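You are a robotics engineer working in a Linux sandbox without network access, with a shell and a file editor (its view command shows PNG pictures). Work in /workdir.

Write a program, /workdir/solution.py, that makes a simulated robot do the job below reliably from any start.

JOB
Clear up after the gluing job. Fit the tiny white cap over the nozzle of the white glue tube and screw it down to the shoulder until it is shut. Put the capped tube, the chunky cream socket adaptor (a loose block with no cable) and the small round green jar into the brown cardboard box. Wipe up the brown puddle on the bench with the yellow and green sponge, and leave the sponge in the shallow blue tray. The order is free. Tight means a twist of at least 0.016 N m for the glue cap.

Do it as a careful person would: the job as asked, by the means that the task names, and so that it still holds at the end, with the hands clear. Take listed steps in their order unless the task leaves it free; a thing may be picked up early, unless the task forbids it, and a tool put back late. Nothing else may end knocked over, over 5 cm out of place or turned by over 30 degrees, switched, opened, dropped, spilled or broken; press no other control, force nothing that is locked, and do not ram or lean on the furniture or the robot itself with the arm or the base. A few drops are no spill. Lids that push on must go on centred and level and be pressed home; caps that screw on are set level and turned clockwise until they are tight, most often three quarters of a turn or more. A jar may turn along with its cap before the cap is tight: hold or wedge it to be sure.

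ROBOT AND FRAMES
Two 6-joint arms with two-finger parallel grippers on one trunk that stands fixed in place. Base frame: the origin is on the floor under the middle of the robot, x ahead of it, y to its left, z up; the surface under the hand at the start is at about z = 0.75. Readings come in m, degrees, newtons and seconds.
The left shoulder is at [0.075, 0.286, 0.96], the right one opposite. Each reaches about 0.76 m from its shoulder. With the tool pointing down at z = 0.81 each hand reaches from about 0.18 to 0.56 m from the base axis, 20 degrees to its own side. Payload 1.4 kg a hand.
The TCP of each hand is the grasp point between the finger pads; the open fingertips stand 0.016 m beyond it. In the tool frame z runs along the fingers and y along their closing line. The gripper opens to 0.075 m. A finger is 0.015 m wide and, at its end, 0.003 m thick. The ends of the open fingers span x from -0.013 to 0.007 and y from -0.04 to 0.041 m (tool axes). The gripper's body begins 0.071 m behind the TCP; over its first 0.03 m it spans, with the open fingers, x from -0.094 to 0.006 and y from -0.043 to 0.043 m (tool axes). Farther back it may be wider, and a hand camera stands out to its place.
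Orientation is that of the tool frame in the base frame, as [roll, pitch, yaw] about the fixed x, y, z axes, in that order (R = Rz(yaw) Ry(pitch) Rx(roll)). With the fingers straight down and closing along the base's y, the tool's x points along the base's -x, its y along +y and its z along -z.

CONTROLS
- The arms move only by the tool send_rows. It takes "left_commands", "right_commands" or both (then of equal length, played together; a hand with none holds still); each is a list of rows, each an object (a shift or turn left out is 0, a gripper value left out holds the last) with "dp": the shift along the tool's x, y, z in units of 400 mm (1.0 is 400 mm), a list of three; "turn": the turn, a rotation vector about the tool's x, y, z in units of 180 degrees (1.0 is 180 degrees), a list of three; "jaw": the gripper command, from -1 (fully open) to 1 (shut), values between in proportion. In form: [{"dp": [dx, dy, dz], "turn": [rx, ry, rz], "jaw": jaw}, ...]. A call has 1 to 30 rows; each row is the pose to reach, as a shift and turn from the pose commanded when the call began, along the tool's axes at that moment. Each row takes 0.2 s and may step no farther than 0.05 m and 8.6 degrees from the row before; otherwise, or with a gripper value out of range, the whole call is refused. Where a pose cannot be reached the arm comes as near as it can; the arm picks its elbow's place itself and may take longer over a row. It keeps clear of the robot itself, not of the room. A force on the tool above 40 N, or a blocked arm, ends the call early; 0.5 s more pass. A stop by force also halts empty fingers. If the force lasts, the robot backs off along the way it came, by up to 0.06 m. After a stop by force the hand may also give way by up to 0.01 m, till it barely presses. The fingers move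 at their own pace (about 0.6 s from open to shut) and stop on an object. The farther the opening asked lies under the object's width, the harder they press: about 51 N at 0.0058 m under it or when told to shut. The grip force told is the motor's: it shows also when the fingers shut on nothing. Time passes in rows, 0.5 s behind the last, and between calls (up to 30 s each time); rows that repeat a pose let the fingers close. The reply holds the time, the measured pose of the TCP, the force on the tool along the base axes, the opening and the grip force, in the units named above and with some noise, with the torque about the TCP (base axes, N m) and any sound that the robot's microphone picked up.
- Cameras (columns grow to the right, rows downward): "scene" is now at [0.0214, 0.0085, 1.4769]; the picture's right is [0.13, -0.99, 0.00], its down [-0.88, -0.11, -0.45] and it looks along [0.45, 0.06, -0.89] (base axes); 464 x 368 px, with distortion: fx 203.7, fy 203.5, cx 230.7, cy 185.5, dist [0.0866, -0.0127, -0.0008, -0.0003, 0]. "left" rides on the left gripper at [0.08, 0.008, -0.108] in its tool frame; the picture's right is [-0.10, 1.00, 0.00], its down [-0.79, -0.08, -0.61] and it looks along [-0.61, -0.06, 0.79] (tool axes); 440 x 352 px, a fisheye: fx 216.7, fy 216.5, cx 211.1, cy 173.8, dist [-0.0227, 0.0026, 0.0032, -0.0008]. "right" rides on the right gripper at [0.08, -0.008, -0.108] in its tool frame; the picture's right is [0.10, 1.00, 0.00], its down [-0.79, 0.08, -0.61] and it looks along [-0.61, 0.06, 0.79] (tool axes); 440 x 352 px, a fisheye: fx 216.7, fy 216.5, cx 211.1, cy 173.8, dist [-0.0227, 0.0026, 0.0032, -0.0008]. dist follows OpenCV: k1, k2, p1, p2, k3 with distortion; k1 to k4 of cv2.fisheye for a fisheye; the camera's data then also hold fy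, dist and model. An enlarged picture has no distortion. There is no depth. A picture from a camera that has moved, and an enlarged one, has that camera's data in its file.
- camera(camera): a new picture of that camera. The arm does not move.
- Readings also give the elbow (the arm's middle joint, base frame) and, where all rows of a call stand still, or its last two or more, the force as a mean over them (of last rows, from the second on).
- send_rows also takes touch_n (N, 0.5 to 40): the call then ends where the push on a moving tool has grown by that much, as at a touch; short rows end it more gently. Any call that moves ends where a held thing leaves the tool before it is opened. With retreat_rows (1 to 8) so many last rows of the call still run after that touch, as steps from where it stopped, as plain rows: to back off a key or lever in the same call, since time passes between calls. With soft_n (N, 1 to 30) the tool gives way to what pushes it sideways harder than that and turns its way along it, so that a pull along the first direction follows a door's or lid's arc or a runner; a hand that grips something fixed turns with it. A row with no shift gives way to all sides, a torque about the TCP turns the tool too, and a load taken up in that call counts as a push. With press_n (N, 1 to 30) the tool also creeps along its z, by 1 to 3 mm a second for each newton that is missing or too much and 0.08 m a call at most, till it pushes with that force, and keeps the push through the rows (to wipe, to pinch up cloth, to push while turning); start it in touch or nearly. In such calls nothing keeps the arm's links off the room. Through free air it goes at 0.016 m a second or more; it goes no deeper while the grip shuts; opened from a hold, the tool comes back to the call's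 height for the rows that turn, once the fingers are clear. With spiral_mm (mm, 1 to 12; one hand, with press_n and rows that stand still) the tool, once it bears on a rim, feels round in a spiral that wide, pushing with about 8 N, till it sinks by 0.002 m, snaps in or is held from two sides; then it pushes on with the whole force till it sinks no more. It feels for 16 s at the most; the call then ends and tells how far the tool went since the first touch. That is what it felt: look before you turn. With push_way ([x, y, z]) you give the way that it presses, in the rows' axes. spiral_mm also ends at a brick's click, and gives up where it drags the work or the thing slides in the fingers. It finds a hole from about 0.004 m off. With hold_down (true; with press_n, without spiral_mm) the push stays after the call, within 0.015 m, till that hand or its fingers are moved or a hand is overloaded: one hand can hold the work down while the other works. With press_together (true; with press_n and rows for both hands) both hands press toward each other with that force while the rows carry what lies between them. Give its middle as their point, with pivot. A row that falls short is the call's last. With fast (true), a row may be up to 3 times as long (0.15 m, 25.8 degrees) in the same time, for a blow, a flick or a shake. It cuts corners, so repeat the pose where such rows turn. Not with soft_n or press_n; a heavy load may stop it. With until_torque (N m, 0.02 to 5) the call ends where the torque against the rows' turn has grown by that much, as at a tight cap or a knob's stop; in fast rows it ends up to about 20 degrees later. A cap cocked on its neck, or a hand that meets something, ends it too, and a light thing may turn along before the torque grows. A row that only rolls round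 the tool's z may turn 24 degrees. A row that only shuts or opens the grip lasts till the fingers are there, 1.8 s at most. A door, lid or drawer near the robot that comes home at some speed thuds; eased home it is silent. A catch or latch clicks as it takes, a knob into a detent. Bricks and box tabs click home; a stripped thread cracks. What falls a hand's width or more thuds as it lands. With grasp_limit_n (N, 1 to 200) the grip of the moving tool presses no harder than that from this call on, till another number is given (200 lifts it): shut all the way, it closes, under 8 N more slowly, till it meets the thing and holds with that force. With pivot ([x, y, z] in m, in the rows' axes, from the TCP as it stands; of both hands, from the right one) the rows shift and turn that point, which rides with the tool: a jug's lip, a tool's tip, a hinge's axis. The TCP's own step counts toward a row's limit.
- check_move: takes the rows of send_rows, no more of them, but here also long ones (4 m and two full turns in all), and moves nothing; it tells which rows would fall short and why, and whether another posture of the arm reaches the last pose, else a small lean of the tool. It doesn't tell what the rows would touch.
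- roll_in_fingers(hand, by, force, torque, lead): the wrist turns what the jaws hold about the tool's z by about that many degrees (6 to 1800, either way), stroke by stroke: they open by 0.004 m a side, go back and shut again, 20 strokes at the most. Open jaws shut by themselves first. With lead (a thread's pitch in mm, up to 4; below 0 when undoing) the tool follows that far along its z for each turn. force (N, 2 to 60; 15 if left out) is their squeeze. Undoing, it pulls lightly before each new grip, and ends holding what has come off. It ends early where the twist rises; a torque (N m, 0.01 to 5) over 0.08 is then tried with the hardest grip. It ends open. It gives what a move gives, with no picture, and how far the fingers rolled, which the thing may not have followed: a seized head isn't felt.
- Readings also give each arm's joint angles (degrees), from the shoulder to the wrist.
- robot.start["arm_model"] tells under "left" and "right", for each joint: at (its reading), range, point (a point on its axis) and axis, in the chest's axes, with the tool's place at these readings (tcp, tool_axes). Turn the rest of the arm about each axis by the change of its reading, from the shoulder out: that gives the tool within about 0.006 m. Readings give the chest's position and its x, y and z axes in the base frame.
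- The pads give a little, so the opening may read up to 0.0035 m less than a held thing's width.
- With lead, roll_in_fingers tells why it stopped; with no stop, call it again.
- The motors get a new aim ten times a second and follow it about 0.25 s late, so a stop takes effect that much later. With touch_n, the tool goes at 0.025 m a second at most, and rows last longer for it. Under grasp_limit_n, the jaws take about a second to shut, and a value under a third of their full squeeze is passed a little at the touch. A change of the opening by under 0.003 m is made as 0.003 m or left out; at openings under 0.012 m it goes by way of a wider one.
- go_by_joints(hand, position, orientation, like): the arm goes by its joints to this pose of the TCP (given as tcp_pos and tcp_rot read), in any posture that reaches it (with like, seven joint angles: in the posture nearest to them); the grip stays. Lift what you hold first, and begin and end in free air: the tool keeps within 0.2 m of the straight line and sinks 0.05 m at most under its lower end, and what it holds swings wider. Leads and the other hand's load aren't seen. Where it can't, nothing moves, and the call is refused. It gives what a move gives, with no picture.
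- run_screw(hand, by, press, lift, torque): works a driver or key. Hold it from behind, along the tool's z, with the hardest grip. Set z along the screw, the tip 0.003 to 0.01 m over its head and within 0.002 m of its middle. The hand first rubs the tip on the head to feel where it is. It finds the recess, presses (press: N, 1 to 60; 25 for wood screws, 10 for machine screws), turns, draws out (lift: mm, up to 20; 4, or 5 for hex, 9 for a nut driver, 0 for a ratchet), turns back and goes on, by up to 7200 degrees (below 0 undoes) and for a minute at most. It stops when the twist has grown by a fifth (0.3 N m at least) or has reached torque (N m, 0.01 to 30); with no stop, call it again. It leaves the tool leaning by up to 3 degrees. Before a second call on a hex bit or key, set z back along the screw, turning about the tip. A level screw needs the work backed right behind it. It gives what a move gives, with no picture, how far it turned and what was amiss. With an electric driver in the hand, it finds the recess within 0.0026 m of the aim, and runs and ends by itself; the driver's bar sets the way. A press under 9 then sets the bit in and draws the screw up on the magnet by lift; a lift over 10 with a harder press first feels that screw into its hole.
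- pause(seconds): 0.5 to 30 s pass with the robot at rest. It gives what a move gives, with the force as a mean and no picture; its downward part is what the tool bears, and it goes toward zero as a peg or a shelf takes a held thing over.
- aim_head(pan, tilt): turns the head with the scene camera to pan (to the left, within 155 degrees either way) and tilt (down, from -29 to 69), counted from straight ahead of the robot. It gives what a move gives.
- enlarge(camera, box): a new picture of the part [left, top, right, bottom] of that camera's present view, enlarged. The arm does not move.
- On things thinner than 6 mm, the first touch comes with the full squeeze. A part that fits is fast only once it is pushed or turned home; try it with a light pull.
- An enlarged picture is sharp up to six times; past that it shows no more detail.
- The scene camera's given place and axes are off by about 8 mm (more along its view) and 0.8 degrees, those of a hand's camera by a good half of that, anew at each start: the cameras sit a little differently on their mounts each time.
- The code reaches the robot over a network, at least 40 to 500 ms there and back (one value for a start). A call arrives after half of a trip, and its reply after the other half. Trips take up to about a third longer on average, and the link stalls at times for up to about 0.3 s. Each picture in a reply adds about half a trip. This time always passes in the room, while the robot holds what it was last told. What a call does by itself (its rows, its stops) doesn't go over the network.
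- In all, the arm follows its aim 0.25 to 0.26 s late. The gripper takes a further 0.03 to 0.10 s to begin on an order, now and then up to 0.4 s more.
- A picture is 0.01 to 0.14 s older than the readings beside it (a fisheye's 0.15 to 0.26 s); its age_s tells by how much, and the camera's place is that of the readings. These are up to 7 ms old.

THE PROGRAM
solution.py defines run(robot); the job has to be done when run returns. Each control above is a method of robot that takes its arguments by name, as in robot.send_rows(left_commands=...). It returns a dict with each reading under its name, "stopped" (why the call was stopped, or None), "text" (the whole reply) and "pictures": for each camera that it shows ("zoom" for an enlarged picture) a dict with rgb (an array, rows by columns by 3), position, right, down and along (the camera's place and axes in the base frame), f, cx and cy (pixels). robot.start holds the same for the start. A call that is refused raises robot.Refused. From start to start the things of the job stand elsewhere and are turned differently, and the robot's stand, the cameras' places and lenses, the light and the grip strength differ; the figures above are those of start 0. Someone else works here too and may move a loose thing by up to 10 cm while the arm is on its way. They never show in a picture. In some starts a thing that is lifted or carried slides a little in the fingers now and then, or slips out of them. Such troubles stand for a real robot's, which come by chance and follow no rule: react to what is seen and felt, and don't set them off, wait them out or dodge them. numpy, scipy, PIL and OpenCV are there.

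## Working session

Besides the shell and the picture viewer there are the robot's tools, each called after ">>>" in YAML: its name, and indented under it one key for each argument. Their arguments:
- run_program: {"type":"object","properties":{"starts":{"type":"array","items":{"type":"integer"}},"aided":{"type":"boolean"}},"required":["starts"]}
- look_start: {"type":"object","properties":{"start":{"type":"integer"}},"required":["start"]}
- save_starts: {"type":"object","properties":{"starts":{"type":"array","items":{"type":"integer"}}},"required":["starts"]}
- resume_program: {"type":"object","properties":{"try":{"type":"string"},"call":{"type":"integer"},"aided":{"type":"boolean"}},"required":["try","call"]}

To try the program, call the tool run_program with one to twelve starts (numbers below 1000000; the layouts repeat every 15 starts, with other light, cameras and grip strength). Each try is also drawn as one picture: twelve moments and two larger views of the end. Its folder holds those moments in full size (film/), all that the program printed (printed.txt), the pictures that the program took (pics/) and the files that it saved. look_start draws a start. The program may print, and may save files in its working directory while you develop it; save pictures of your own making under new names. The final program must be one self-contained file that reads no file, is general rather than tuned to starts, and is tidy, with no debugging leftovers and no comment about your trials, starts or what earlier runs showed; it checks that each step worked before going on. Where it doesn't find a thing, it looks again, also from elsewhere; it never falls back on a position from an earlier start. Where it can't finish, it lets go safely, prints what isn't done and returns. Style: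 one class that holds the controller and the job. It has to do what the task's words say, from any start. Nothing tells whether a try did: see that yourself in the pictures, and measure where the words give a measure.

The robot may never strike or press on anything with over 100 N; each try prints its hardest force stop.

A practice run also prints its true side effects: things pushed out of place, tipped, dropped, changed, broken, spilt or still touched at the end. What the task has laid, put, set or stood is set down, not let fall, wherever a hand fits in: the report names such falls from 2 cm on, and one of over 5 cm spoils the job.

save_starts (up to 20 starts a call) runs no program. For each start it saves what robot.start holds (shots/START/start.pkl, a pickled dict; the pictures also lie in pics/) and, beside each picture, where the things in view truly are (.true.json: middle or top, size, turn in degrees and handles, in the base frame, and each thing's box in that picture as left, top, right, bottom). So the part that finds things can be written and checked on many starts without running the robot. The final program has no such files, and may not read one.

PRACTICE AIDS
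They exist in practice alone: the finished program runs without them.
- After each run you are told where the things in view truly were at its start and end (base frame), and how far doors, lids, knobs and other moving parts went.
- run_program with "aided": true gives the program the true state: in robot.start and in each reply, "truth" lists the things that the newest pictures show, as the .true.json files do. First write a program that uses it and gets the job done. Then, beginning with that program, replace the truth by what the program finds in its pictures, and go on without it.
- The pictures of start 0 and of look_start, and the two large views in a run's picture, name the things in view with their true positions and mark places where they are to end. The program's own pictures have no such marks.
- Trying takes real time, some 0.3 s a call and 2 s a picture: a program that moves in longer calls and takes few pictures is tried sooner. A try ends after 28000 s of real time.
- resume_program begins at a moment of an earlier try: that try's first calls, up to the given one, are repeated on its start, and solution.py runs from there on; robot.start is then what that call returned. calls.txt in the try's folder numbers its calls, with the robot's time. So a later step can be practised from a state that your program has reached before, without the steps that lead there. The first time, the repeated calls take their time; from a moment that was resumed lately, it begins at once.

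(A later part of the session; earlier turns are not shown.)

```bash
cd /workdir/dev; python3 sm.py 056 | grep -v 'forced\|glide\]' | sed -E 's/ (s[0-9.]+ ){4}/ /; s/w[0-9.]+:(70|69|90) //g'
```

```text
056_start0 ('361', '646') GAUGE -0.5% R:spo R:tub q0.34 L:tub SEEK DROP tube- [398 -24 856] 
    L:tub R:cap w10.1:64* w9.9:15* w9.9:5* SEEK DROP tube+ [419 378 885] 
    L:ada(4.4) 
    !!#289 [attempt pack put_into travel glide glide play] the left hand stopped: stopped in row 4 (left hand): the held thing left the
    L:ada(4.2) 
    !!#303 [attempt pack pick pick sight sight] the adaptor is not where it was
    L:jar L:ada(15.2) | low {} | wet 0 packed [tube jar adaptor]
056_start2 ('386', '653') GAUGE -0.5% R:spo SEEK DROP sponge [ 405 -309  827] 
    R:spo R:tub L:tub R:cap w10.2:7* w10.2:6* w10.2:6* SEEK DROP tube+ [ 428 -126  880] 
    R:tub L:tub L:ada L:jar SEEK DROP jar [406 371 872] 
    | low {} | wet 0 packed [tube adaptor jar]
056_start5 ('429', '849') GAUGE -0.4% R:spo SEEK DROP sponge [ 366 -198  815] 
    R:spo R:tub R:spo(13.4) 
    !!#109 [attempt wipe pick pick] the right hand has no way to take the sponge
    L:tub SEEK DROP tube- [405 -62 878] 
    SEEK tube True R:tub L:tub R:cap w9.8:61* w9.8:6* w9.8:16* R:ada L:ada L:jar(2.6) SEEK DROP jar [510 131 863] 
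    L:jar(2.2) | low {} | wet 0 packed [tube adaptor jar]
056_start9 ('627', '1244') GAUGE 0.5% R:spo R:tub L:tub SEEK DROP tube- [455 -65 843] 
    R:tub L:tub R:cap w9.7:62* w9.9:21* w9.7:20* SEEK DROP tube+ [530 203 882] 
    L:tub R:ada L:ada(2.5) L:jar SEEK DROP jar [540 115 875] 
    SEEK jar False 
    !!#431 [attempt] the jar is not found
    SEEK jar False 
    !!#459 [attempt] the jar is not found
    SEEK jar False 
    !!#487 [attempt] the jar is not found
    SEEK jar False 
    !!#515 [attempt] the jar is not found
    SEEK jar False 
    !!#543 [attempt] the jar is not found
    SEEK jar False 
    !!#571 [attempt] the jar is not found
    SEEK jar False 
    !!#599 [attempt] the jar is not found
    SEEK jar False 
    !!#627 [attempt] the jar is not found
    | low {} | wet 0 packed [tube adaptor]
056_start10 ('607', '1166') GAUGE -0.2% R:spo R:tub q0.36 q0.24 L:tub SEEK DROP tube- [398 -30 874] 
    L:tub 
    !!#138 [attempt close_tube pick pick glide glide play] the left hand stopped: stopped in row 3 (left hand): the held thing left the
    R:ada SEEK DROP adaptor [481 -79 842] 
    R:ada L:ada L:jar L:tub R:cap w9.9:66* w9.9:25* w9.9:26* SEEK DROP tube+ [492  37 863] 
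    SEEK tube True L:tub(12.9) 
    !!#433 [attempt pack pick pick] the left hand has no way to take the tube
    SEEK tube True L:tub(13.1) 
    !!#457 [attempt pack pick pick] the left hand has no way to take the tube
    SEEK tube True L:tub(13.0) 
    !!#485 [attempt pack pick pick sight sight] the tube is not where it was
    SEEK tube True L:tub(13.1) 
    !!#516 [attempt pack pick pick sight sight] the tube is not where it was
    SEEK tube True L:tub(13.1) 
    !!#547 [attempt pack pick pick sight sight] the tube is not where it was
    SEEK tube True L:tub(12.9) 
    !!#578 [attempt pack pick pick sight sight] the tube is not where it was
    SEEK tube True L:tub(13.1) 
    !!#609 [attempt pack pick pick sight sight] the tube is not where it was
    | low {} | wet 0 packed [adaptor jar]
056_start12 ('571', '973') GAUGE -1.8% R:spo R:tub L:tub SEEK DROP tube- [358 -83 872] 
    L:tub R:cap w9.9:63* w9.8:6* w9.8:15* SEEK DROP tube+ [344 159 901] 
    R:ada L:ada(3.8) L:jar SEEK DROP jar [410 106 871] 
    SEEK jar False 
    !!#375 [attempt] the jar is not found
    SEEK jar False 
    !!#403 [attempt] the jar is not found
    SEEK jar False 
    !!#431 [attempt] the jar is not found
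    SEEK jar False 
    !!#459 [attempt] the jar is not found
    SEEK jar False 
    !!#487 [attempt] the jar is not found
    SEEK jar False 
    !!#515 [attempt] the jar is not found
    SEEK jar False 
    !!#543 [attempt] the jar is not found
    SEEK jar False 
    !!#571 [attempt] the jar is not found
    | low {} | wet 0 packed [tube adaptor]
```

```bash
cd /workdir/dev; ls; wc -l p[0-8]_*.py; cat p0_head.py
```

```text
base.py
cs.sh
data.py
dev.py
e1.py
e10.py
e11.py
e12.py
e13.py
e14.py
e15.py
e16.py
e2.py
e3.py
e4.py
e5.py
e6.py
e7.py
e8.py
e9.py
e_rs.py
ed.py
geo.py
kin.py
lg.sh
lib.py
mk.sh
mos.py
old
old2
p0_head.py
p1_core.py
p2_fing.py
p3_move.py
p4_plan.py
p5_hand.py
p6_wipe.py
p7_cap.py
p8_run.py
q.py
rs.sh
sm.py
sub.py
t1.py
t10.py
t11.py
t12.py
t13.py
t14.py
t15.py
t16.py
t17.py
t18.py
t19.py
t2.py
t20.py
t21.py
t3.py
t4.py
t5.py
t6.py
t7.py
t8.py
t9.py
x_common.py
x_mate.py
  477 p0_head.py
  203 p1_core.py
  152 p2_fing.py
   81 p3_move.py
   97 p4_plan.py
  162 p5_hand.py
   38 p6_wipe.py
  191 p7_cap.py
   86 p8_run.py
 1487 total
"""Clears a repair bench after a gluing job: caps the glue tube, boxes three things and wipes up a puddle.

Poses are (position, rotation matrix) pairs. The head camera's top view of the bench defines the working frame.
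The arms' own readings are some degrees off, so each hand is located in that frame by matching what its camera
sees of the bench against the top view.
"""
from collections import Counter, namedtuple
from functools import partial
from types import SimpleNamespace

import cv2
import numpy as np
from scipy import ndimage, optimize
from scipy.spatial.transform import Rotation

HANDS = ('left', 'right')
CARGO = ('tube', 'adaptor', 'jar')
CAPS = ('cap', 'fallen cap')
THINGS = CARGO + ('box', 'sponge', 'tray')
BENCH = 0.75
AREA = (0.20, 0.72, -0.58, 0.56)
PIXEL = 0.0008
REACH = 0.6
UP = np.array([0.0, 0.0, 1.0])
DOWN = np.diag([-1.0, 1.0, -1.0])
ORIGIN = SimpleNamespace(pos=np.zeros(3), yaw=0.0)
PARK = {'left': (np.array([0.22, 0.47, 1.0]), DOWN), 'right': (np.array([0.22, -0.50, 1.0]), DOWN)}
FULL_OPENING = 0.075
TIP, PAD = 0.016, np.array([0.001, 0.0, 0.012])
JOINT_LAG = np.radians([0.2, 0.68, 0.32, 0.25, 0.34, 0.3])
JOINT_SAG = np.radians([0.0, -0.1, -0.04, 0.0, 0.0, 0.0])
# How far off the joints' zeros, the place and turn of the working frame and the turn of a hand's camera may be.
DOUBT = np.r_[np.radians([1, 1, 1.5, 3, 3, 3]), 0.012, 0.012, 0.008, np.radians([0.8] * 3 + [0.6] * 3)]
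SIZE = {'tube': (0.114, 0.039, 0.026), 'cap': (0.012, 0.012, 0.019), 'adaptor': (0.084, 0.054, 0.038),
        'jar': (0.046, 0.046, 0.026), 'sponge': (0.09, 0.06, 0.032), 'tray': (0.11, 0.08, 0.018), 'box': (0.2, 0.17, 0.06),
        'tail': (0.009, 0.038, 0.005), 'fallen cap': (0.024, 0.012, 0.012), 'upright': (0.15, 0.05, 0.16)}
# Log colours against the bench's white (red less green, green less blue, brightness), and how far each may stray.
COLOURS = {'green': ((-0.65, 0.8, -0.5), (0.33, 0.38, 0.7)), 'moss': ((-0.48, 0.31, -0.95), (0.24, 0.2, 0.6)),
           'blue': ((-0.46, -0.36, -0.7), (0.33, 0.22, 1.1)), 'azure': ((-0.8, -0.4, -0.6), (0.45, 0.22, 0.7)),
           'card': ((0.19, 0.34, -0.75), (0.11, 0.17, 0.9)), 'cream': ((0.035, 0.16, -0.15), (0.08, 0.11, 1.0)),
           'black': ((0.0, 0.0, -2.2), (0.3, 0.3, 1.3)), 'dark': ((0.05, 0.1, -1.8), (0.5, 0.6, 1.3)), 'tan': ((0.14, 0.36, -0.45), (0.1, 0.17, 0.6)),
           'brown': ((0.38, 0.68, -1.0), (0.22, 0.36, 0.7))}
# Each thing's coloured parts, in millimetres: middle along and across, length, width (0: round), foot and top.
PARTS = {'jar': [('green', 0, 0, 45, 0, 15, 25)], 'sponge': [('moss', 0, 0, 92, 62, 29, 31)],
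         'tray': [('blue', 0, 0, 109, 79, 0, 18)], 'box': [('card', 0, 0, 200, 170, 0, 60)],
         'tube': [('azure', -51, 0, 9, 38, 2.5, 2.5), ('print', -13.5, 0, 19, 21, 15.5, 15.5)],
         'tail': [('azure', 0, 0, 9, 38, 2.5, 2.5)],
         'adaptor': [('cream', -15, 0, 54, 52, 2, 36), ('tan', 7, 0, 4, 50, 37, 37), ('dark', -27.6, 10.6, 7.6, 3.6, 36, 36),
                     ('dark', -5.6, 10.6, 7.6, 3.6, 36, 36), ('dark', -16.6, -10, 4, 9, 36, 36)]}
LEAST_MATCH = {'jar': 0.4, 'sponge': 0.5, 'tray': 0.45, 'box': 0.35, 'tube': 0.36, 'adaptor': 0.3, 'cap': 0.55,
               'fallen cap': 0.65}
# Where along a thing and how high over its foot the fingertips go, the opening on the way in, the squeeze, and the
# least and the greatest width in a good hold.
Grip = namedtuple('Grip', 'along height opening force least most')
GRIPS = {'sponge': Grip(0.0, 0.012, 0.075, 8, 0.02, 0.059), 'jar': Grip(0.0, 0.007, 0.07, 25, 0.039, 0.051),
         'adaptor': Grip(-0.003, 0.009, 0.075, 35, 0.045, 0.06), 'tube': Grip(0.005, 0.001, 0.047, 20, 0.022, 0.04),
         'cap': Grip(0.0, 0.0085, 0.025, 15, 0.003, 0.012), 'fallen cap': Grip(-0.003, 0.001, 0.029, 7, 0.003, 0.012)}
OTHER_HOLDS = {'sponge': [(0, 0, 0.01)], 'tube': [(-0.03, 0, 0), (0.02, 0, 0)], 'fallen cap': [(0, 0.007, 0), (0, -0.007, 0)]}
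Chore = namedtuple('Chore', 'wording needs step after')
STATION = np.array([0.38, -0.13, 0.86])
TUBE_RIM, TUBE_AXIS = np.array([0.035, 0.0, 0.013]), np.array([0.99, 0.0, 0.14])
NECK_TOP = 0.0094
# A fallen cap is taken with the hand leaning one way and stood up with it leaning the other; it rights itself from there.
LEAN_TO_TAKE, LEAN_TO_STAND = 38, 51
CAP_SUNK = 0.0048
CAP_SEAT, PITCH = 0.0064, 0.002
# The tube's rim in the right tool's frame while its fingers hold the shut cap by the collar, and their opening before that.
COLLAR_HOLD, CAP_OPENING = np.array([0.001, 0.0, 0.0205]), 0.034
TIGHT_TWIST = 0.035
MOST_ATTEMPTS = 12
SHOULDER = [('rim', -1, 0, 12.8, -175, -15), ('rim', -1, 0, 12.8, 5, 165)]
NOZZLE_ABOVE = SHOULDER + [('rim', 1, 5.9, 4.4, -70, 70), ('rim', -1, 9.4, 4.4, -80, 80), ('wall', 1, 12, 1.15, 22, 0.75)]
TUBE_BELOW = [('rim', 0, 0, 12.7, -85, 85), ('rim', 0, 0, 12.7, -40, 40), ('wall', 0, -8, 13.2, -1, 12.8)]
NOZZLE_BELOW = TUBE_BELOW + [('wall', 0, 16, 1.0, 22.5, 0.72), ('rim', 0, 23.1, 0.7, -50, 50)]
TUBE_FLANKS = [('wall', 0, 15, 18, 50, 15.3), ('wall', 0, 50, 15.3, 85, 12.8), ('rim', 0, 86, 12.6, -70, 70)]
CAP_STANDING = [('rim', -1, 4.2, 5.65, -140, 140), ('rim', -1, 19, 2.0, -180, 158), ('rim', 1, 7.1, 2.5, -80, 80),
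                ('wall', 1, 8, 2.5, 17, 2.1)]
CAP_FALLEN = [('wall', -1, 1, 5.65, 8.5, 5.65), ('wall', -1, 12.5, 2.5, 23, 2.05), ('rim', 0, 9, 5.65, -80, 80),
              ('rim', 0, 0, 5.65, -80, 80)]
CAP_HELD = [('rim', 0, 0, 5.65, -75, 75), ('rim', 0, 23.8, 2.0, -180, 158)]
CAP_WHOLE = [('wall', 0, 0.5, 5.65, 8.5, 5.65), ('rim', 0, 9, 5.65, -80, 80), ('wall', 0, 12.5, 2.5, 22, 2.1),
             ('rim', 0, 23.8, 2.0, -90, 90)]
CAP_MOUTH = [('rim', 1, 0, 4.45, -180, -10), ('rim', 1, 0, 4.45, 0, 170), ('wall', 0, 0.5, 5.65, 8.5, 5.65),
             ('rim', 0, 9, 5.65, -80, 80)]


def unit(v):
    v = np.asarray(v, float)
    return v / np.linalg.norm(v, axis=-1, keepdims=True)


def rotation(vector):
    return Rotation.from_rotvec(np.reshape(vector, (-1, 3))).as_matrix().reshape(np.shape(vector) + (3,))


def rotvec(matrix):
    return Rotation.from_matrix(np.reshape(matrix, (-1, 3, 3))).as_rotvec().reshape(np.shape(matrix)[:-1])


def turn(axis, degrees):
    return rotation(unit(axis) * np.radians(degrees)[..., None])


def heading(degrees):
    return turn(UP, degrees)[..., 0]


def frame(z, x):
    """The rotation with this z axis whose x axis lies nearest to x."""
    z = unit(z)
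    x = unit(np.asarray(x, float) - z * np.dot(x, z))
    return np.array([x, np.cross(z, x), z]).T


def make_view(picture):
    axes = np.array([picture['right'], picture['down'], picture['along']]).T
    lens = np.array([[picture['f'], 0, picture['cx']], [0, picture.get('fy', picture['f']), picture['cy']], [0, 0, 1.0]])
    return SimpleNamespace(rgb=picture['rgb'], pos=np.array(picture['position'], float), lens=lens,
                           rot=Rotation.from_matrix(axes).as_matrix(), model=picture.get('model'),
                           dist=np.array(picture.get('dist', np.zeros(4)), float))


def placed(view, pos, rot):
    return SimpleNamespace(**{**vars(view), 'pos': pos, 'rot': rot})


def project(view, points):
    points = np.asarray(points, float)
    local = (points.reshape(-1, 3) - view.pos) @ view.rot
    k = view.dist
    if view.model == 'fisheye':
        r = np.hypot(local[:, 0], local[:, 1]) + 1e-12
        t = np.arctan2(r, local[:, 2])
        xy = local[:, :2] * (t * np.polyval([k[3], k[2], k[1], k[0], 1], t * t) / r)[:, None]
    else:
        xy = local[:, :2] / np.maximum(local[:, 2:], 1e-6)
        if view.model:
            r2 = np.minimum((xy ** 2).sum(1), 4)
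            xy = xy * np.polyval([k[1], k[0], 1], r2)[:, None]
    return (xy * np.diag(view.lens)[:2] + view.lens[:2, 2]).reshape(points.shape[:-1] + (2,))


def rays(view, pixels):
    pixels = np.asarray(pixels, float)
    undistort = cv2.fisheye.undistortPoints if view.model == 'fisheye' else cv2.undistortPoints
    flat = undistort(np.ascontiguousarray(pixels.reshape(-1, 1, 2)), view.lens, view.dist).reshape(-1, 2)
    return unit(np.c_[flat, np.ones(len(flat))] @ view.rot.T).reshape(pixels.shape[:-1] + (3,))


def on_plane(view, pixels, height):
    ray = rays(view, pixels)
    return view.pos + ray * (height - view.pos[2]) / ray[..., 2:]


def plan_points(pixels, area=AREA, pixel=PIXEL, height=BENCH):
    pixels = np.asarray(pixels, float)
    return np.stack([area[1] - pixels[..., 1] * pixel, area[3] - pixels[..., 0] * pixel,
                     np.full(pixels.shape[:-1], height)], -1)


def plan_pixels(points, area=AREA, pixel=PIXEL):
    points = np.asarray(points, float)
    return np.stack([area[3] - points[..., 1], area[1] - points[..., 0]], -1) / pixel


def top_view(view, area=AREA, pixel=PIXEL, height=BENCH, image=None):
    """The picture (or an image made from it) laid onto a level plane, and the mask of the part that it covers."""
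    rows, cols = round((area[1] - area[0]) / pixel), round((area[3] - area[2]) / pixel)
    grid = np.stack(np.meshgrid(np.arange(cols), np.arange(rows)), -1)
    uv = project(view, plan_points(grid, area, pixel, height)).astype(np.float32)
    seen = (uv > 1).all(-1) & (uv < np.array(view.rgb.shape[1::-1]) - 2).all(-1)
    uv[~seen] = -9
    return cv2.remap(view.rgb if image is None else image, uv[..., 0], uv[..., 1], cv2.INTER_CUBIC), seen


def gray(rgb):
    return cv2.cvtColor(rgb, cv2.COLOR_RGB2GRAY)


def sample(image, pixels):
    """The image's values at these pixels (any array shape, last axis u and v)."""
    flat = np.float32(pixels).reshape(-1, pixels.shape[-2], 2)
    values = cv2.remap(image, flat[..., 0], flat[..., 1], cv2.INTER_LINEAR, borderMode=cv2.BORDER_REPLICATE)
    return values.reshape(pixels.shape[:-1] + image.shape[2:])


def search(score, start, spread, rounds=14, count=300):
    """Maximises a score, which takes one parameter set per row, by narrowing a cloud of guesses."""
    random = np.random.default_rng(0)
    mean, cover = np.array(start, float), np.diag(np.square(spread))
    best, top = mean, -np.inf
    for _ in range(rounds):
        guesses = mean + random.standard_normal((count, len(mean))) @ np.linalg.cholesky(cover).T
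        guesses[0], guesses[1] = best, mean
        values = score(guesses)
        order = np.argsort(-values)[:count // 10]
        best, top = guesses[order[0]], values[order[0]]
        mean = guesses[order].mean(0)
        cover = 0.3 * cover + 0.7 * np.cov(guesses[order].T)
    return best, float(top)


def log_gray(view, blur):
    return cv2.GaussianBlur(np.log(np.float32(gray(view.rgb)) + 8), (0, 0), blur)


def contrast(view, image, points, outward, gap):
    """How much higher the image is just outside each edge point than just inside it."""
    return sample(image, project(view, points + outward * gap)) - sample(image, project(view, points - outward * gap))


def round_body(view, base, axis, shape, count=16):
    """Edge points, their outward directions and their signs for bodies of revolution, one per row of base and axis.

    A shape lists its edges in millimetres. A rim is (height, radius, from, to), in degrees from the side that faces
    the camera; a wall is (height, radius, height, radius) and gives both sides of the outline. The sign is 1 where
    the outside is the brighter, -1 where it is the darker and 0 where it may be either.
    """
    side = unit(np.cross(axis, view.pos - base))[:, None]
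    base, axis = base[:, None], axis[:, None]
    front = np.cross(side, axis)
    points, outward, signs = [], [], []
    for kind, sign, *sizes in shape:
        if kind == 'rim':
            angle = np.radians(np.linspace(sizes[2], sizes[3], count))[:, None]
            radial = np.cos(angle) * front + np.sin(angle) * side
            points.append(base + (sizes[0] * axis + sizes[1] * radial) / 1000)
            across = unit(np.cross(np.cross(axis, radial), points[-1] - view.pos))
            outward.append(across * np.sign((across * radial).sum(-1, keepdims=True)))
        else:
            profile = np.tile(np.linspace(sizes[:2], sizes[2:], count // 2), (2, 1)) / 1000
            outward.append(np.repeat([1, -1], count // 2)[:, None] * side)
            points.append(base + profile[:, :1] * axis + profile[:, 1:] * outward[-1])
        signs += [sign] * count
    return np.concatenate(points, 1), np.concatenate(outward, 1), np.array(signs)


def edge_match(view, image, points, outward, signs, gap, scale=0.12):
    step = np.tanh(contrast(view, image, points, outward, gap) / scale)
    return np.where(signs, signs * step, np.abs(step) * 1.3 - 0.3).mean(-1)


def fit_round(view, shape, base, axis, spread, tilt, gaps=(0.001, 0.0003), scale=0.12):
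    """Lays a body of revolution onto the picture, near a guess. Returns its base, its axis and the match, up to 1.

    The spread is the guess's uncertainty along the base axes, or a matrix whose rows are its main directions.
    """
    reach = spread if np.ndim(spread) == 2 else np.diag(np.broadcast_to(spread, 3))
    lean = frame(axis, view.rot[:, 0])[:, :2].T * np.radians(np.broadcast_to(tilt, 2))[:, None]
    change, width, count = np.zeros(5), 1.0, 1500

    def score(changes):
        edges = round_body(view, base + changes[:, :3] @ reach, unit(axis + changes[:, 3:] @ lean), shape)
        return edge_match(view, image, *edges, gap, scale) - 0.004 * (changes ** 2).sum(1)

    for gap in gaps:
        image = log_gray(view, 0.5 * gap * view.lens[0, 0] / np.linalg.norm(view.pos - base))
        narrow = np.minimum(width / np.maximum(np.linalg.norm(reach, axis=1), 1e-9), 1)
        change, quality = search(score, change, np.r_[narrow, [1.0 if width == 1 else 0.5] * 2], 10, count)
        width, count = gap, 300
    return base + change[:3] @ reach, unit(axis + change[3:] @ lean), quality


def overhead(image, pos):
    """A top view of the bench, made from pictures taken at one place, as the picture of a camera there."""
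    focal, middle = (pos[2] - BENCH) / PIXEL, plan_pixels(pos)
    return SimpleNamespace(rgb=image, pos=pos, rot=frame(-UP, (0, -1, 0)), model=None, dist=np.zeros(4),
                           lens=np.array([[focal, 0, middle[0]], [0, focal, middle[1]], [0, 0, 1]]))


def tones(view):
    image = np.log(np.float32(view.rgb) + 8)
    light = image.mean(-1)
    low, high = np.percentile(light, (75, 95))
    image -= np.median(image[(light >= low) & (light <= high)], 0)
    return np.dstack([image[..., 0] - image[..., 1], image[..., 1] - image[..., 2], image.mean(-1)])


def likeness(view, colour):
    """How like this colour each pixel is, from 0 to 1."""
    known = vars(view).setdefault('likeness', {})
    if colour == 'print' and colour not in known:
        strokes = cv2.morphologyEx(tones(view)[..., 2], cv2.MORPH_BLACKHAT, np.ones((7, 7)))
        known[colour] = cv2.morphologyEx(np.clip(strokes * 3 - 0.6, 0, 1), cv2.MORPH_CLOSE, np.ones((9, 9)))
    if colour not in known:
        middle, stray = np.float32(COLOURS[colour])
        known[colour] = 1 / (1 + (((cv2.GaussianBlur(tones(view), (0, 0), 0.7) - middle) / stray) ** 2).sum(-1) ** 3)
    return known[colour]


def blurred(view, image, pos, size):
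    return cv2.GaussianBlur(image, (0, 0), size * view.lens[0, 0] / ((pos - view.pos) @ view.rot[:, 2]))


def outline(part):
    """Points round a part's top, in its thing's frame, and their outward directions."""
    x, y, length, width, _, top = np.array(part[1:]) / 1000
    if not width:
        outward = heading(np.arange(0, 360, 10))
        return (x, y, top) + outward * length / 2, outward
    count = round(20 * length / (length + width))
    outward = np.repeat(heading(np.arange(0, 360, 90)), [20 - count, count] * 2, 0)
    along = np.concatenate([np.linspace(-0.85, 0.85, n + 2)[1:-1] * (n + 1) / n for n in [20 - count, count] * 2])
    return (x, y, top) + (outward + along[:, None] * np.cross(UP, outward)) * (length / 2, width / 2, 0), outward


def fit_parts(view, name, pos, yaw, seen=None):
    """Lays a thing's coloured parts onto the picture, near a guess. Returns it, with the match (up to 1).

    Edges count only where the mask of the seen part, if there is one, is set.
    """
    parts = [(*outline(part), (part[6] - part[5]) / 1000, min(part[3], part[4] or part[3]) / 2000) for part in PARTS[name]]

    def score(changes):
        total, rot = 1.0, np.swapaxes(turn(UP, yaw + changes[:, 2]), 1, 2)
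        for (points, outward, height, half), image in zip(parts, images):
            points = pos + changes[:, None, :3] * (1, 1, 0) + (1 + changes[:, None, 3:]) * points @ rot
            outward = outward @ rot
            points[..., 2] -= height * (((view.pos - points) * outward).sum(-1) > 0)
            inside, outside = project(view, points - outward * min(gap, half)), project(view, points + outward * gap)
            step = sample(image, inside) - sample(image, outside)
            if seen is not None:
                weight = sample(seen, inside) * sample(seen, outside)
                step = step * weight / np.sqrt(0.6 * np.maximum(weight.mean(-1, keepdims=True), 0.35))
            total = total * (np.maximum(step.mean(-1), 0) + 0.02)
        return total ** (1 / len(parts)) - 20 * changes[:, 3] ** 2

    change, reach = np.zeros(4), np.array([0.008, 0.008, 12, 0.01])
    for gap, count in ((0.006, 600), (0.002, 200)):
        images = [blurred(view, likeness(view, part[0]), pos, min(gap, sizes[3]) / 2) for part, sizes in zip(PARTS[name], parts)]
        change, match = search(score, change, reach, 8, count)
        reach = np.minimum(reach, (0.003, 0.003, 4, 1))
    return SimpleNamespace(pos=pos + change[:3] * (1, 1, 0), yaw=yaw + change[2], match=match)


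def fit_thing(view, name, pos, yaw):
    """Lays a thing onto the picture by its parts; a tube whose print does not show, by its tail and its flanks."""
    thing = fit_parts(view, name, pos, yaw)
    if name != 'tube' or thing.match > 0.42:
        return thing
    tail = fit_parts(view, 'tail', pos - heading(yaw) * 0.051, yaw)
    base, axis, match = fit_round(view, TUBE_FLANKS, tail.pos + UP * 0.0025, unit(heading(tail.yaw) + UP * 0.13),
                                  (0.001, 0.001, 0), 6, (0.003, 0.0012), 0.08)
    along = (on_plane(view, project(view, base + axis * 0.086), pos[2] + 0.013) - base) @ turn(UP, yaw)
    yaw, match = yaw + np.degrees(np.arctan2(along[1], along[0])), min(match, tail.match) - 0.3
    return thing if thing.match > match else SimpleNamespace(pos=tail.pos + heading(yaw) * 0.051, yaw=yaw, match=match)


def fit_fallen(view, pos, yaw, spread):
    """Lays the cap on its side onto the picture, near a guess. Its turn is the heading of its tip, which dips."""
    def score(guesses):
        axis = unit(heading(guesses[:, 2]) - UP * 0.2)
        mouth = guesses * (1, 1, 0) + UP * (BENCH + 0.005) - axis * 0.012
        return edge_match(view, image, *round_body(view, mouth, axis, CAP_FALLEN, 10), gap, 0.08)

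    best = np.r_[pos[:2], yaw]
    for gap, rounds, count in ((0.002, 1, 4000), (0.0015, 4, 150), (0.0007, 6, 150)):
        image = log_gray(view, 0.5 * gap * view.lens[0, 0] / np.linalg.norm(view.pos - pos))
        best, match = search(score, best, spread, rounds, count)
        spread = (gap / 2, gap / 2, 3000 * gap)
    pos = np.r_[best[:2], BENCH]
    back = sample(image, project(view, [pos + UP * 0.007 + np.linspace(-0.008, 0.008, 9)[:, None] * heading(best[2])]))
    around = sample(image, project(view, [pos + 0.02 * heading(np.arange(0, 360, 10))]))
    return SimpleNamespace(pos=pos, yaw=best[2] % 360, match=match + min(2 * (back.mean() - np.percentile(around, 75)), 0.08))


def fit_standing(view, pos, spread, gaps, scale):
    pos, _, match = fit_round(view, CAP_STANDING, pos, UP, (spread, spread, 0), 0, gaps, scale)
    return SimpleNamespace(pos=pos, yaw=0.0, match=match)


def scan(view, name):
    """Rough places and turns at which the picture looks like a thing, anywhere on the bench."""
    pixel, yaws, total = 0.003, np.arange(0, 360 if len(PARTS[name]) > 1 else 180, 10), 1.0
    half = int(np.hypot(*SIZE[name][:2]) / 2 / pixel) + 6
    grid = np.stack(np.meshgrid(*[np.arange(half, -half - 1, -1) * pixel] * 2, [0], indexing='ij'), -1)[:, :, 0]
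    for colour, *sizes in PARTS[name]:
        x, y, length, width, *levels = np.array(sizes) / 1000
        image, scores = cv2.GaussianBlur(likeness(view, colour), (0, 0), 1.5), []
        layer = np.minimum(*[top_view(view, pixel=pixel, height=BENCH + level, image=image)[0] for level in levels])
        for yaw in yaws:
            beyond = (np.abs((grid @ turn(UP, yaw))[..., :2] - (x, y)) - (length / 2, (width or length) / 2)).max(-1)
            inside = np.clip(0.5 - beyond / pixel, 0, 1)
            around = (beyond < 0.012) * (1 - inside)
            scores.append(cv2.filter2D(layer, -1, np.float32(inside / inside.sum() - around / around.sum())))
        total = total * (np.maximum(scores, 0) + 0.02)
    best, found = total.max(0), []
    for _ in range(3):
        row, col = np.unravel_index(best.argmax(), best.shape)
        found.append((plan_points((col, row), pixel=pixel), float(yaws[total[:, row, col].argmax()])))
        cv2.circle(best, (int(col), int(row)), 10, -1.0, -1)
    return found


def locate(view, name, old=None):
    """The best sight of a thing anywhere in the picture, its old place included, or None."""
    guesses = scan(view, name) + ([(np.r_[old.pos[:2], BENCH], old.yaw)] if old else [])
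    if name == 'box':
        guesses.append((guesses[0][0], guesses[0][1] + 90))
    if name == 'tube':
        guesses += [(pos + heading(yaw + half) * 0.051, yaw + half) for pos, yaw in scan(view, 'tail') for half in (0, 180)]
    best = max((fit_thing(view, name, *guess) for guess in guesses), key=lambda thing: thing.match)
    return best if best.match > LEAST_MATCH[name] else None


def carried(pos, yaw, local_pos, local_rot):
    """A pose that is given in a thing's frame, in the working frame. Takes one or many of each."""
    rot = turn(UP, yaw)
    return pos + (rot @ local_pos[..., None])[..., 0], rot @ local_rot


def footprint(name):
    """Points round a thing's foot, in its own frame."""
    length, width = np.multiply(SIZE[name][:2], 1000)
    points = outline((None, 0, 0, length, width * (length != width), 0, 0))[0][::2]
    return points if length == width else np.r_[points, corners(name, ORIGIN)[::2]]


def slack(name):
    """How far a thing can slide down in the fingers and still be held."""
    return SIZE[name][2] - GRIPS[name].height


def corners(name, thing):
    signs = np.array([(x, y, z) for x in (-0.5, 0.5) for y in (-0.5, 0.5) for z in (0, 1)])
    return thing.pos + (signs * SIZE[name]) @ turn(UP, thing.yaw).T


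def covered(plan, things):
    """The mask of the parts of the top view that these things hide."""
    mask = np.zeros(plan.rgb.shape[:2], np.uint8)
    for name, thing in things.items():
        cv2.fillConvexPoly(mask, cv2.convexHull(np.int32(project(plan, corners(name, thing)))), 1)
    return mask


def bare_bench(plan):
    """The mask of the largest pale and colourless patch of the top view."""
    pale = np.uint8((np.abs(tones(plan) - (0, 0, -0.1)) < (0.1, 0.14, 0.45)).all(-1))
    pale[:round((AREA[1] - REACH) / PIXEL)] = 0
    _, labels, stats, _ = cv2.connectedComponentsWithStats(cv2.medianBlur(pale, 11), connectivity=4)
    bare = labels == 1 + stats[1:, cv2.CC_STAT_AREA].argmax()
    _, labels, stats, _ = cv2.connectedComponentsWithStats(np.uint8(~bare))
    return np.uint8(bare | (stats[labels, cv2.CC_STAT_AREA] * PIXEL ** 2 < 0.0005))


def specks(plan, mask, count):
    """Places of small colourless marks on the bench; its brown stains cancel out."""
    shade = cv2.GaussianBlur(tones(plan) @ np.float32((1.2, 1.2, 1)), (0, 0), 0.8)
    level = np.uint8(np.clip(170 + 100 * shade, 0, 255))
    relief = np.clip(np.float32(level) - cv2.medianBlur(level, 31), -25, 25) * mask
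    strength = np.multiply(*[cv2.GaussianBlur(np.maximum(part, 0), (0, 0), 5) for part in (relief - 4, -relief - 6)])
    found = []
    for _ in range(count):
        row, col = np.unravel_index(strength.argmax(), strength.shape)
        found.append(plan_points((col, row)))
        cv2.circle(strength, (int(col), int(row)), 20, 0.0, -1)
    return found


def hand_points(opening):
    """Points on the outside of a hand, in its tool frame: first the fingertips' four, last the body's 24."""
    points = [(x, side * (opening / 2 + 0.005 - 0.14 * z), z) for z in np.linspace(0.015, -0.06, 7) for side in (1, -1)
              for x in (min(0.6 * z, 1.14 * z) - 0.013, 0.005 + min(0.13 * z, 0.27 * z))]
    points += [(x, y, z) for x in (-0.094, -0.044, 0.006) for y in (-0.046, 0, 0.046) for z in (-0.071, -0.11)]
    points += [(x, y, z) for x, z in ((0.07, -0.098), (0.1, -0.125), (-0.044, -0.2)) for y in (-0.025, 0.025)]
    return np.array(points)


def block_distance(points, name, thing):
    """Distances from the block that a thing takes up. The box and the tray are hollow to a set of points that begins in them."""
    size = np.array(SIZE[name])
    beyond = np.abs((points - thing.pos - UP * size[2] / 2) @ turn(UP, thing.yaw)) - size / 2
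    if name in ('box', 'tray'):
        outside = beyond[..., :2].max(-1, keepdims=True)
        beyond[..., :2] = np.where(outside[..., :1, :] < 0, [-1, 0] * outside - (0.004, 1), beyond[..., :2])
    return np.linalg.norm(np.maximum(beyond, 0), axis=-1) + np.minimum(beyond.max(-1), 0)
```

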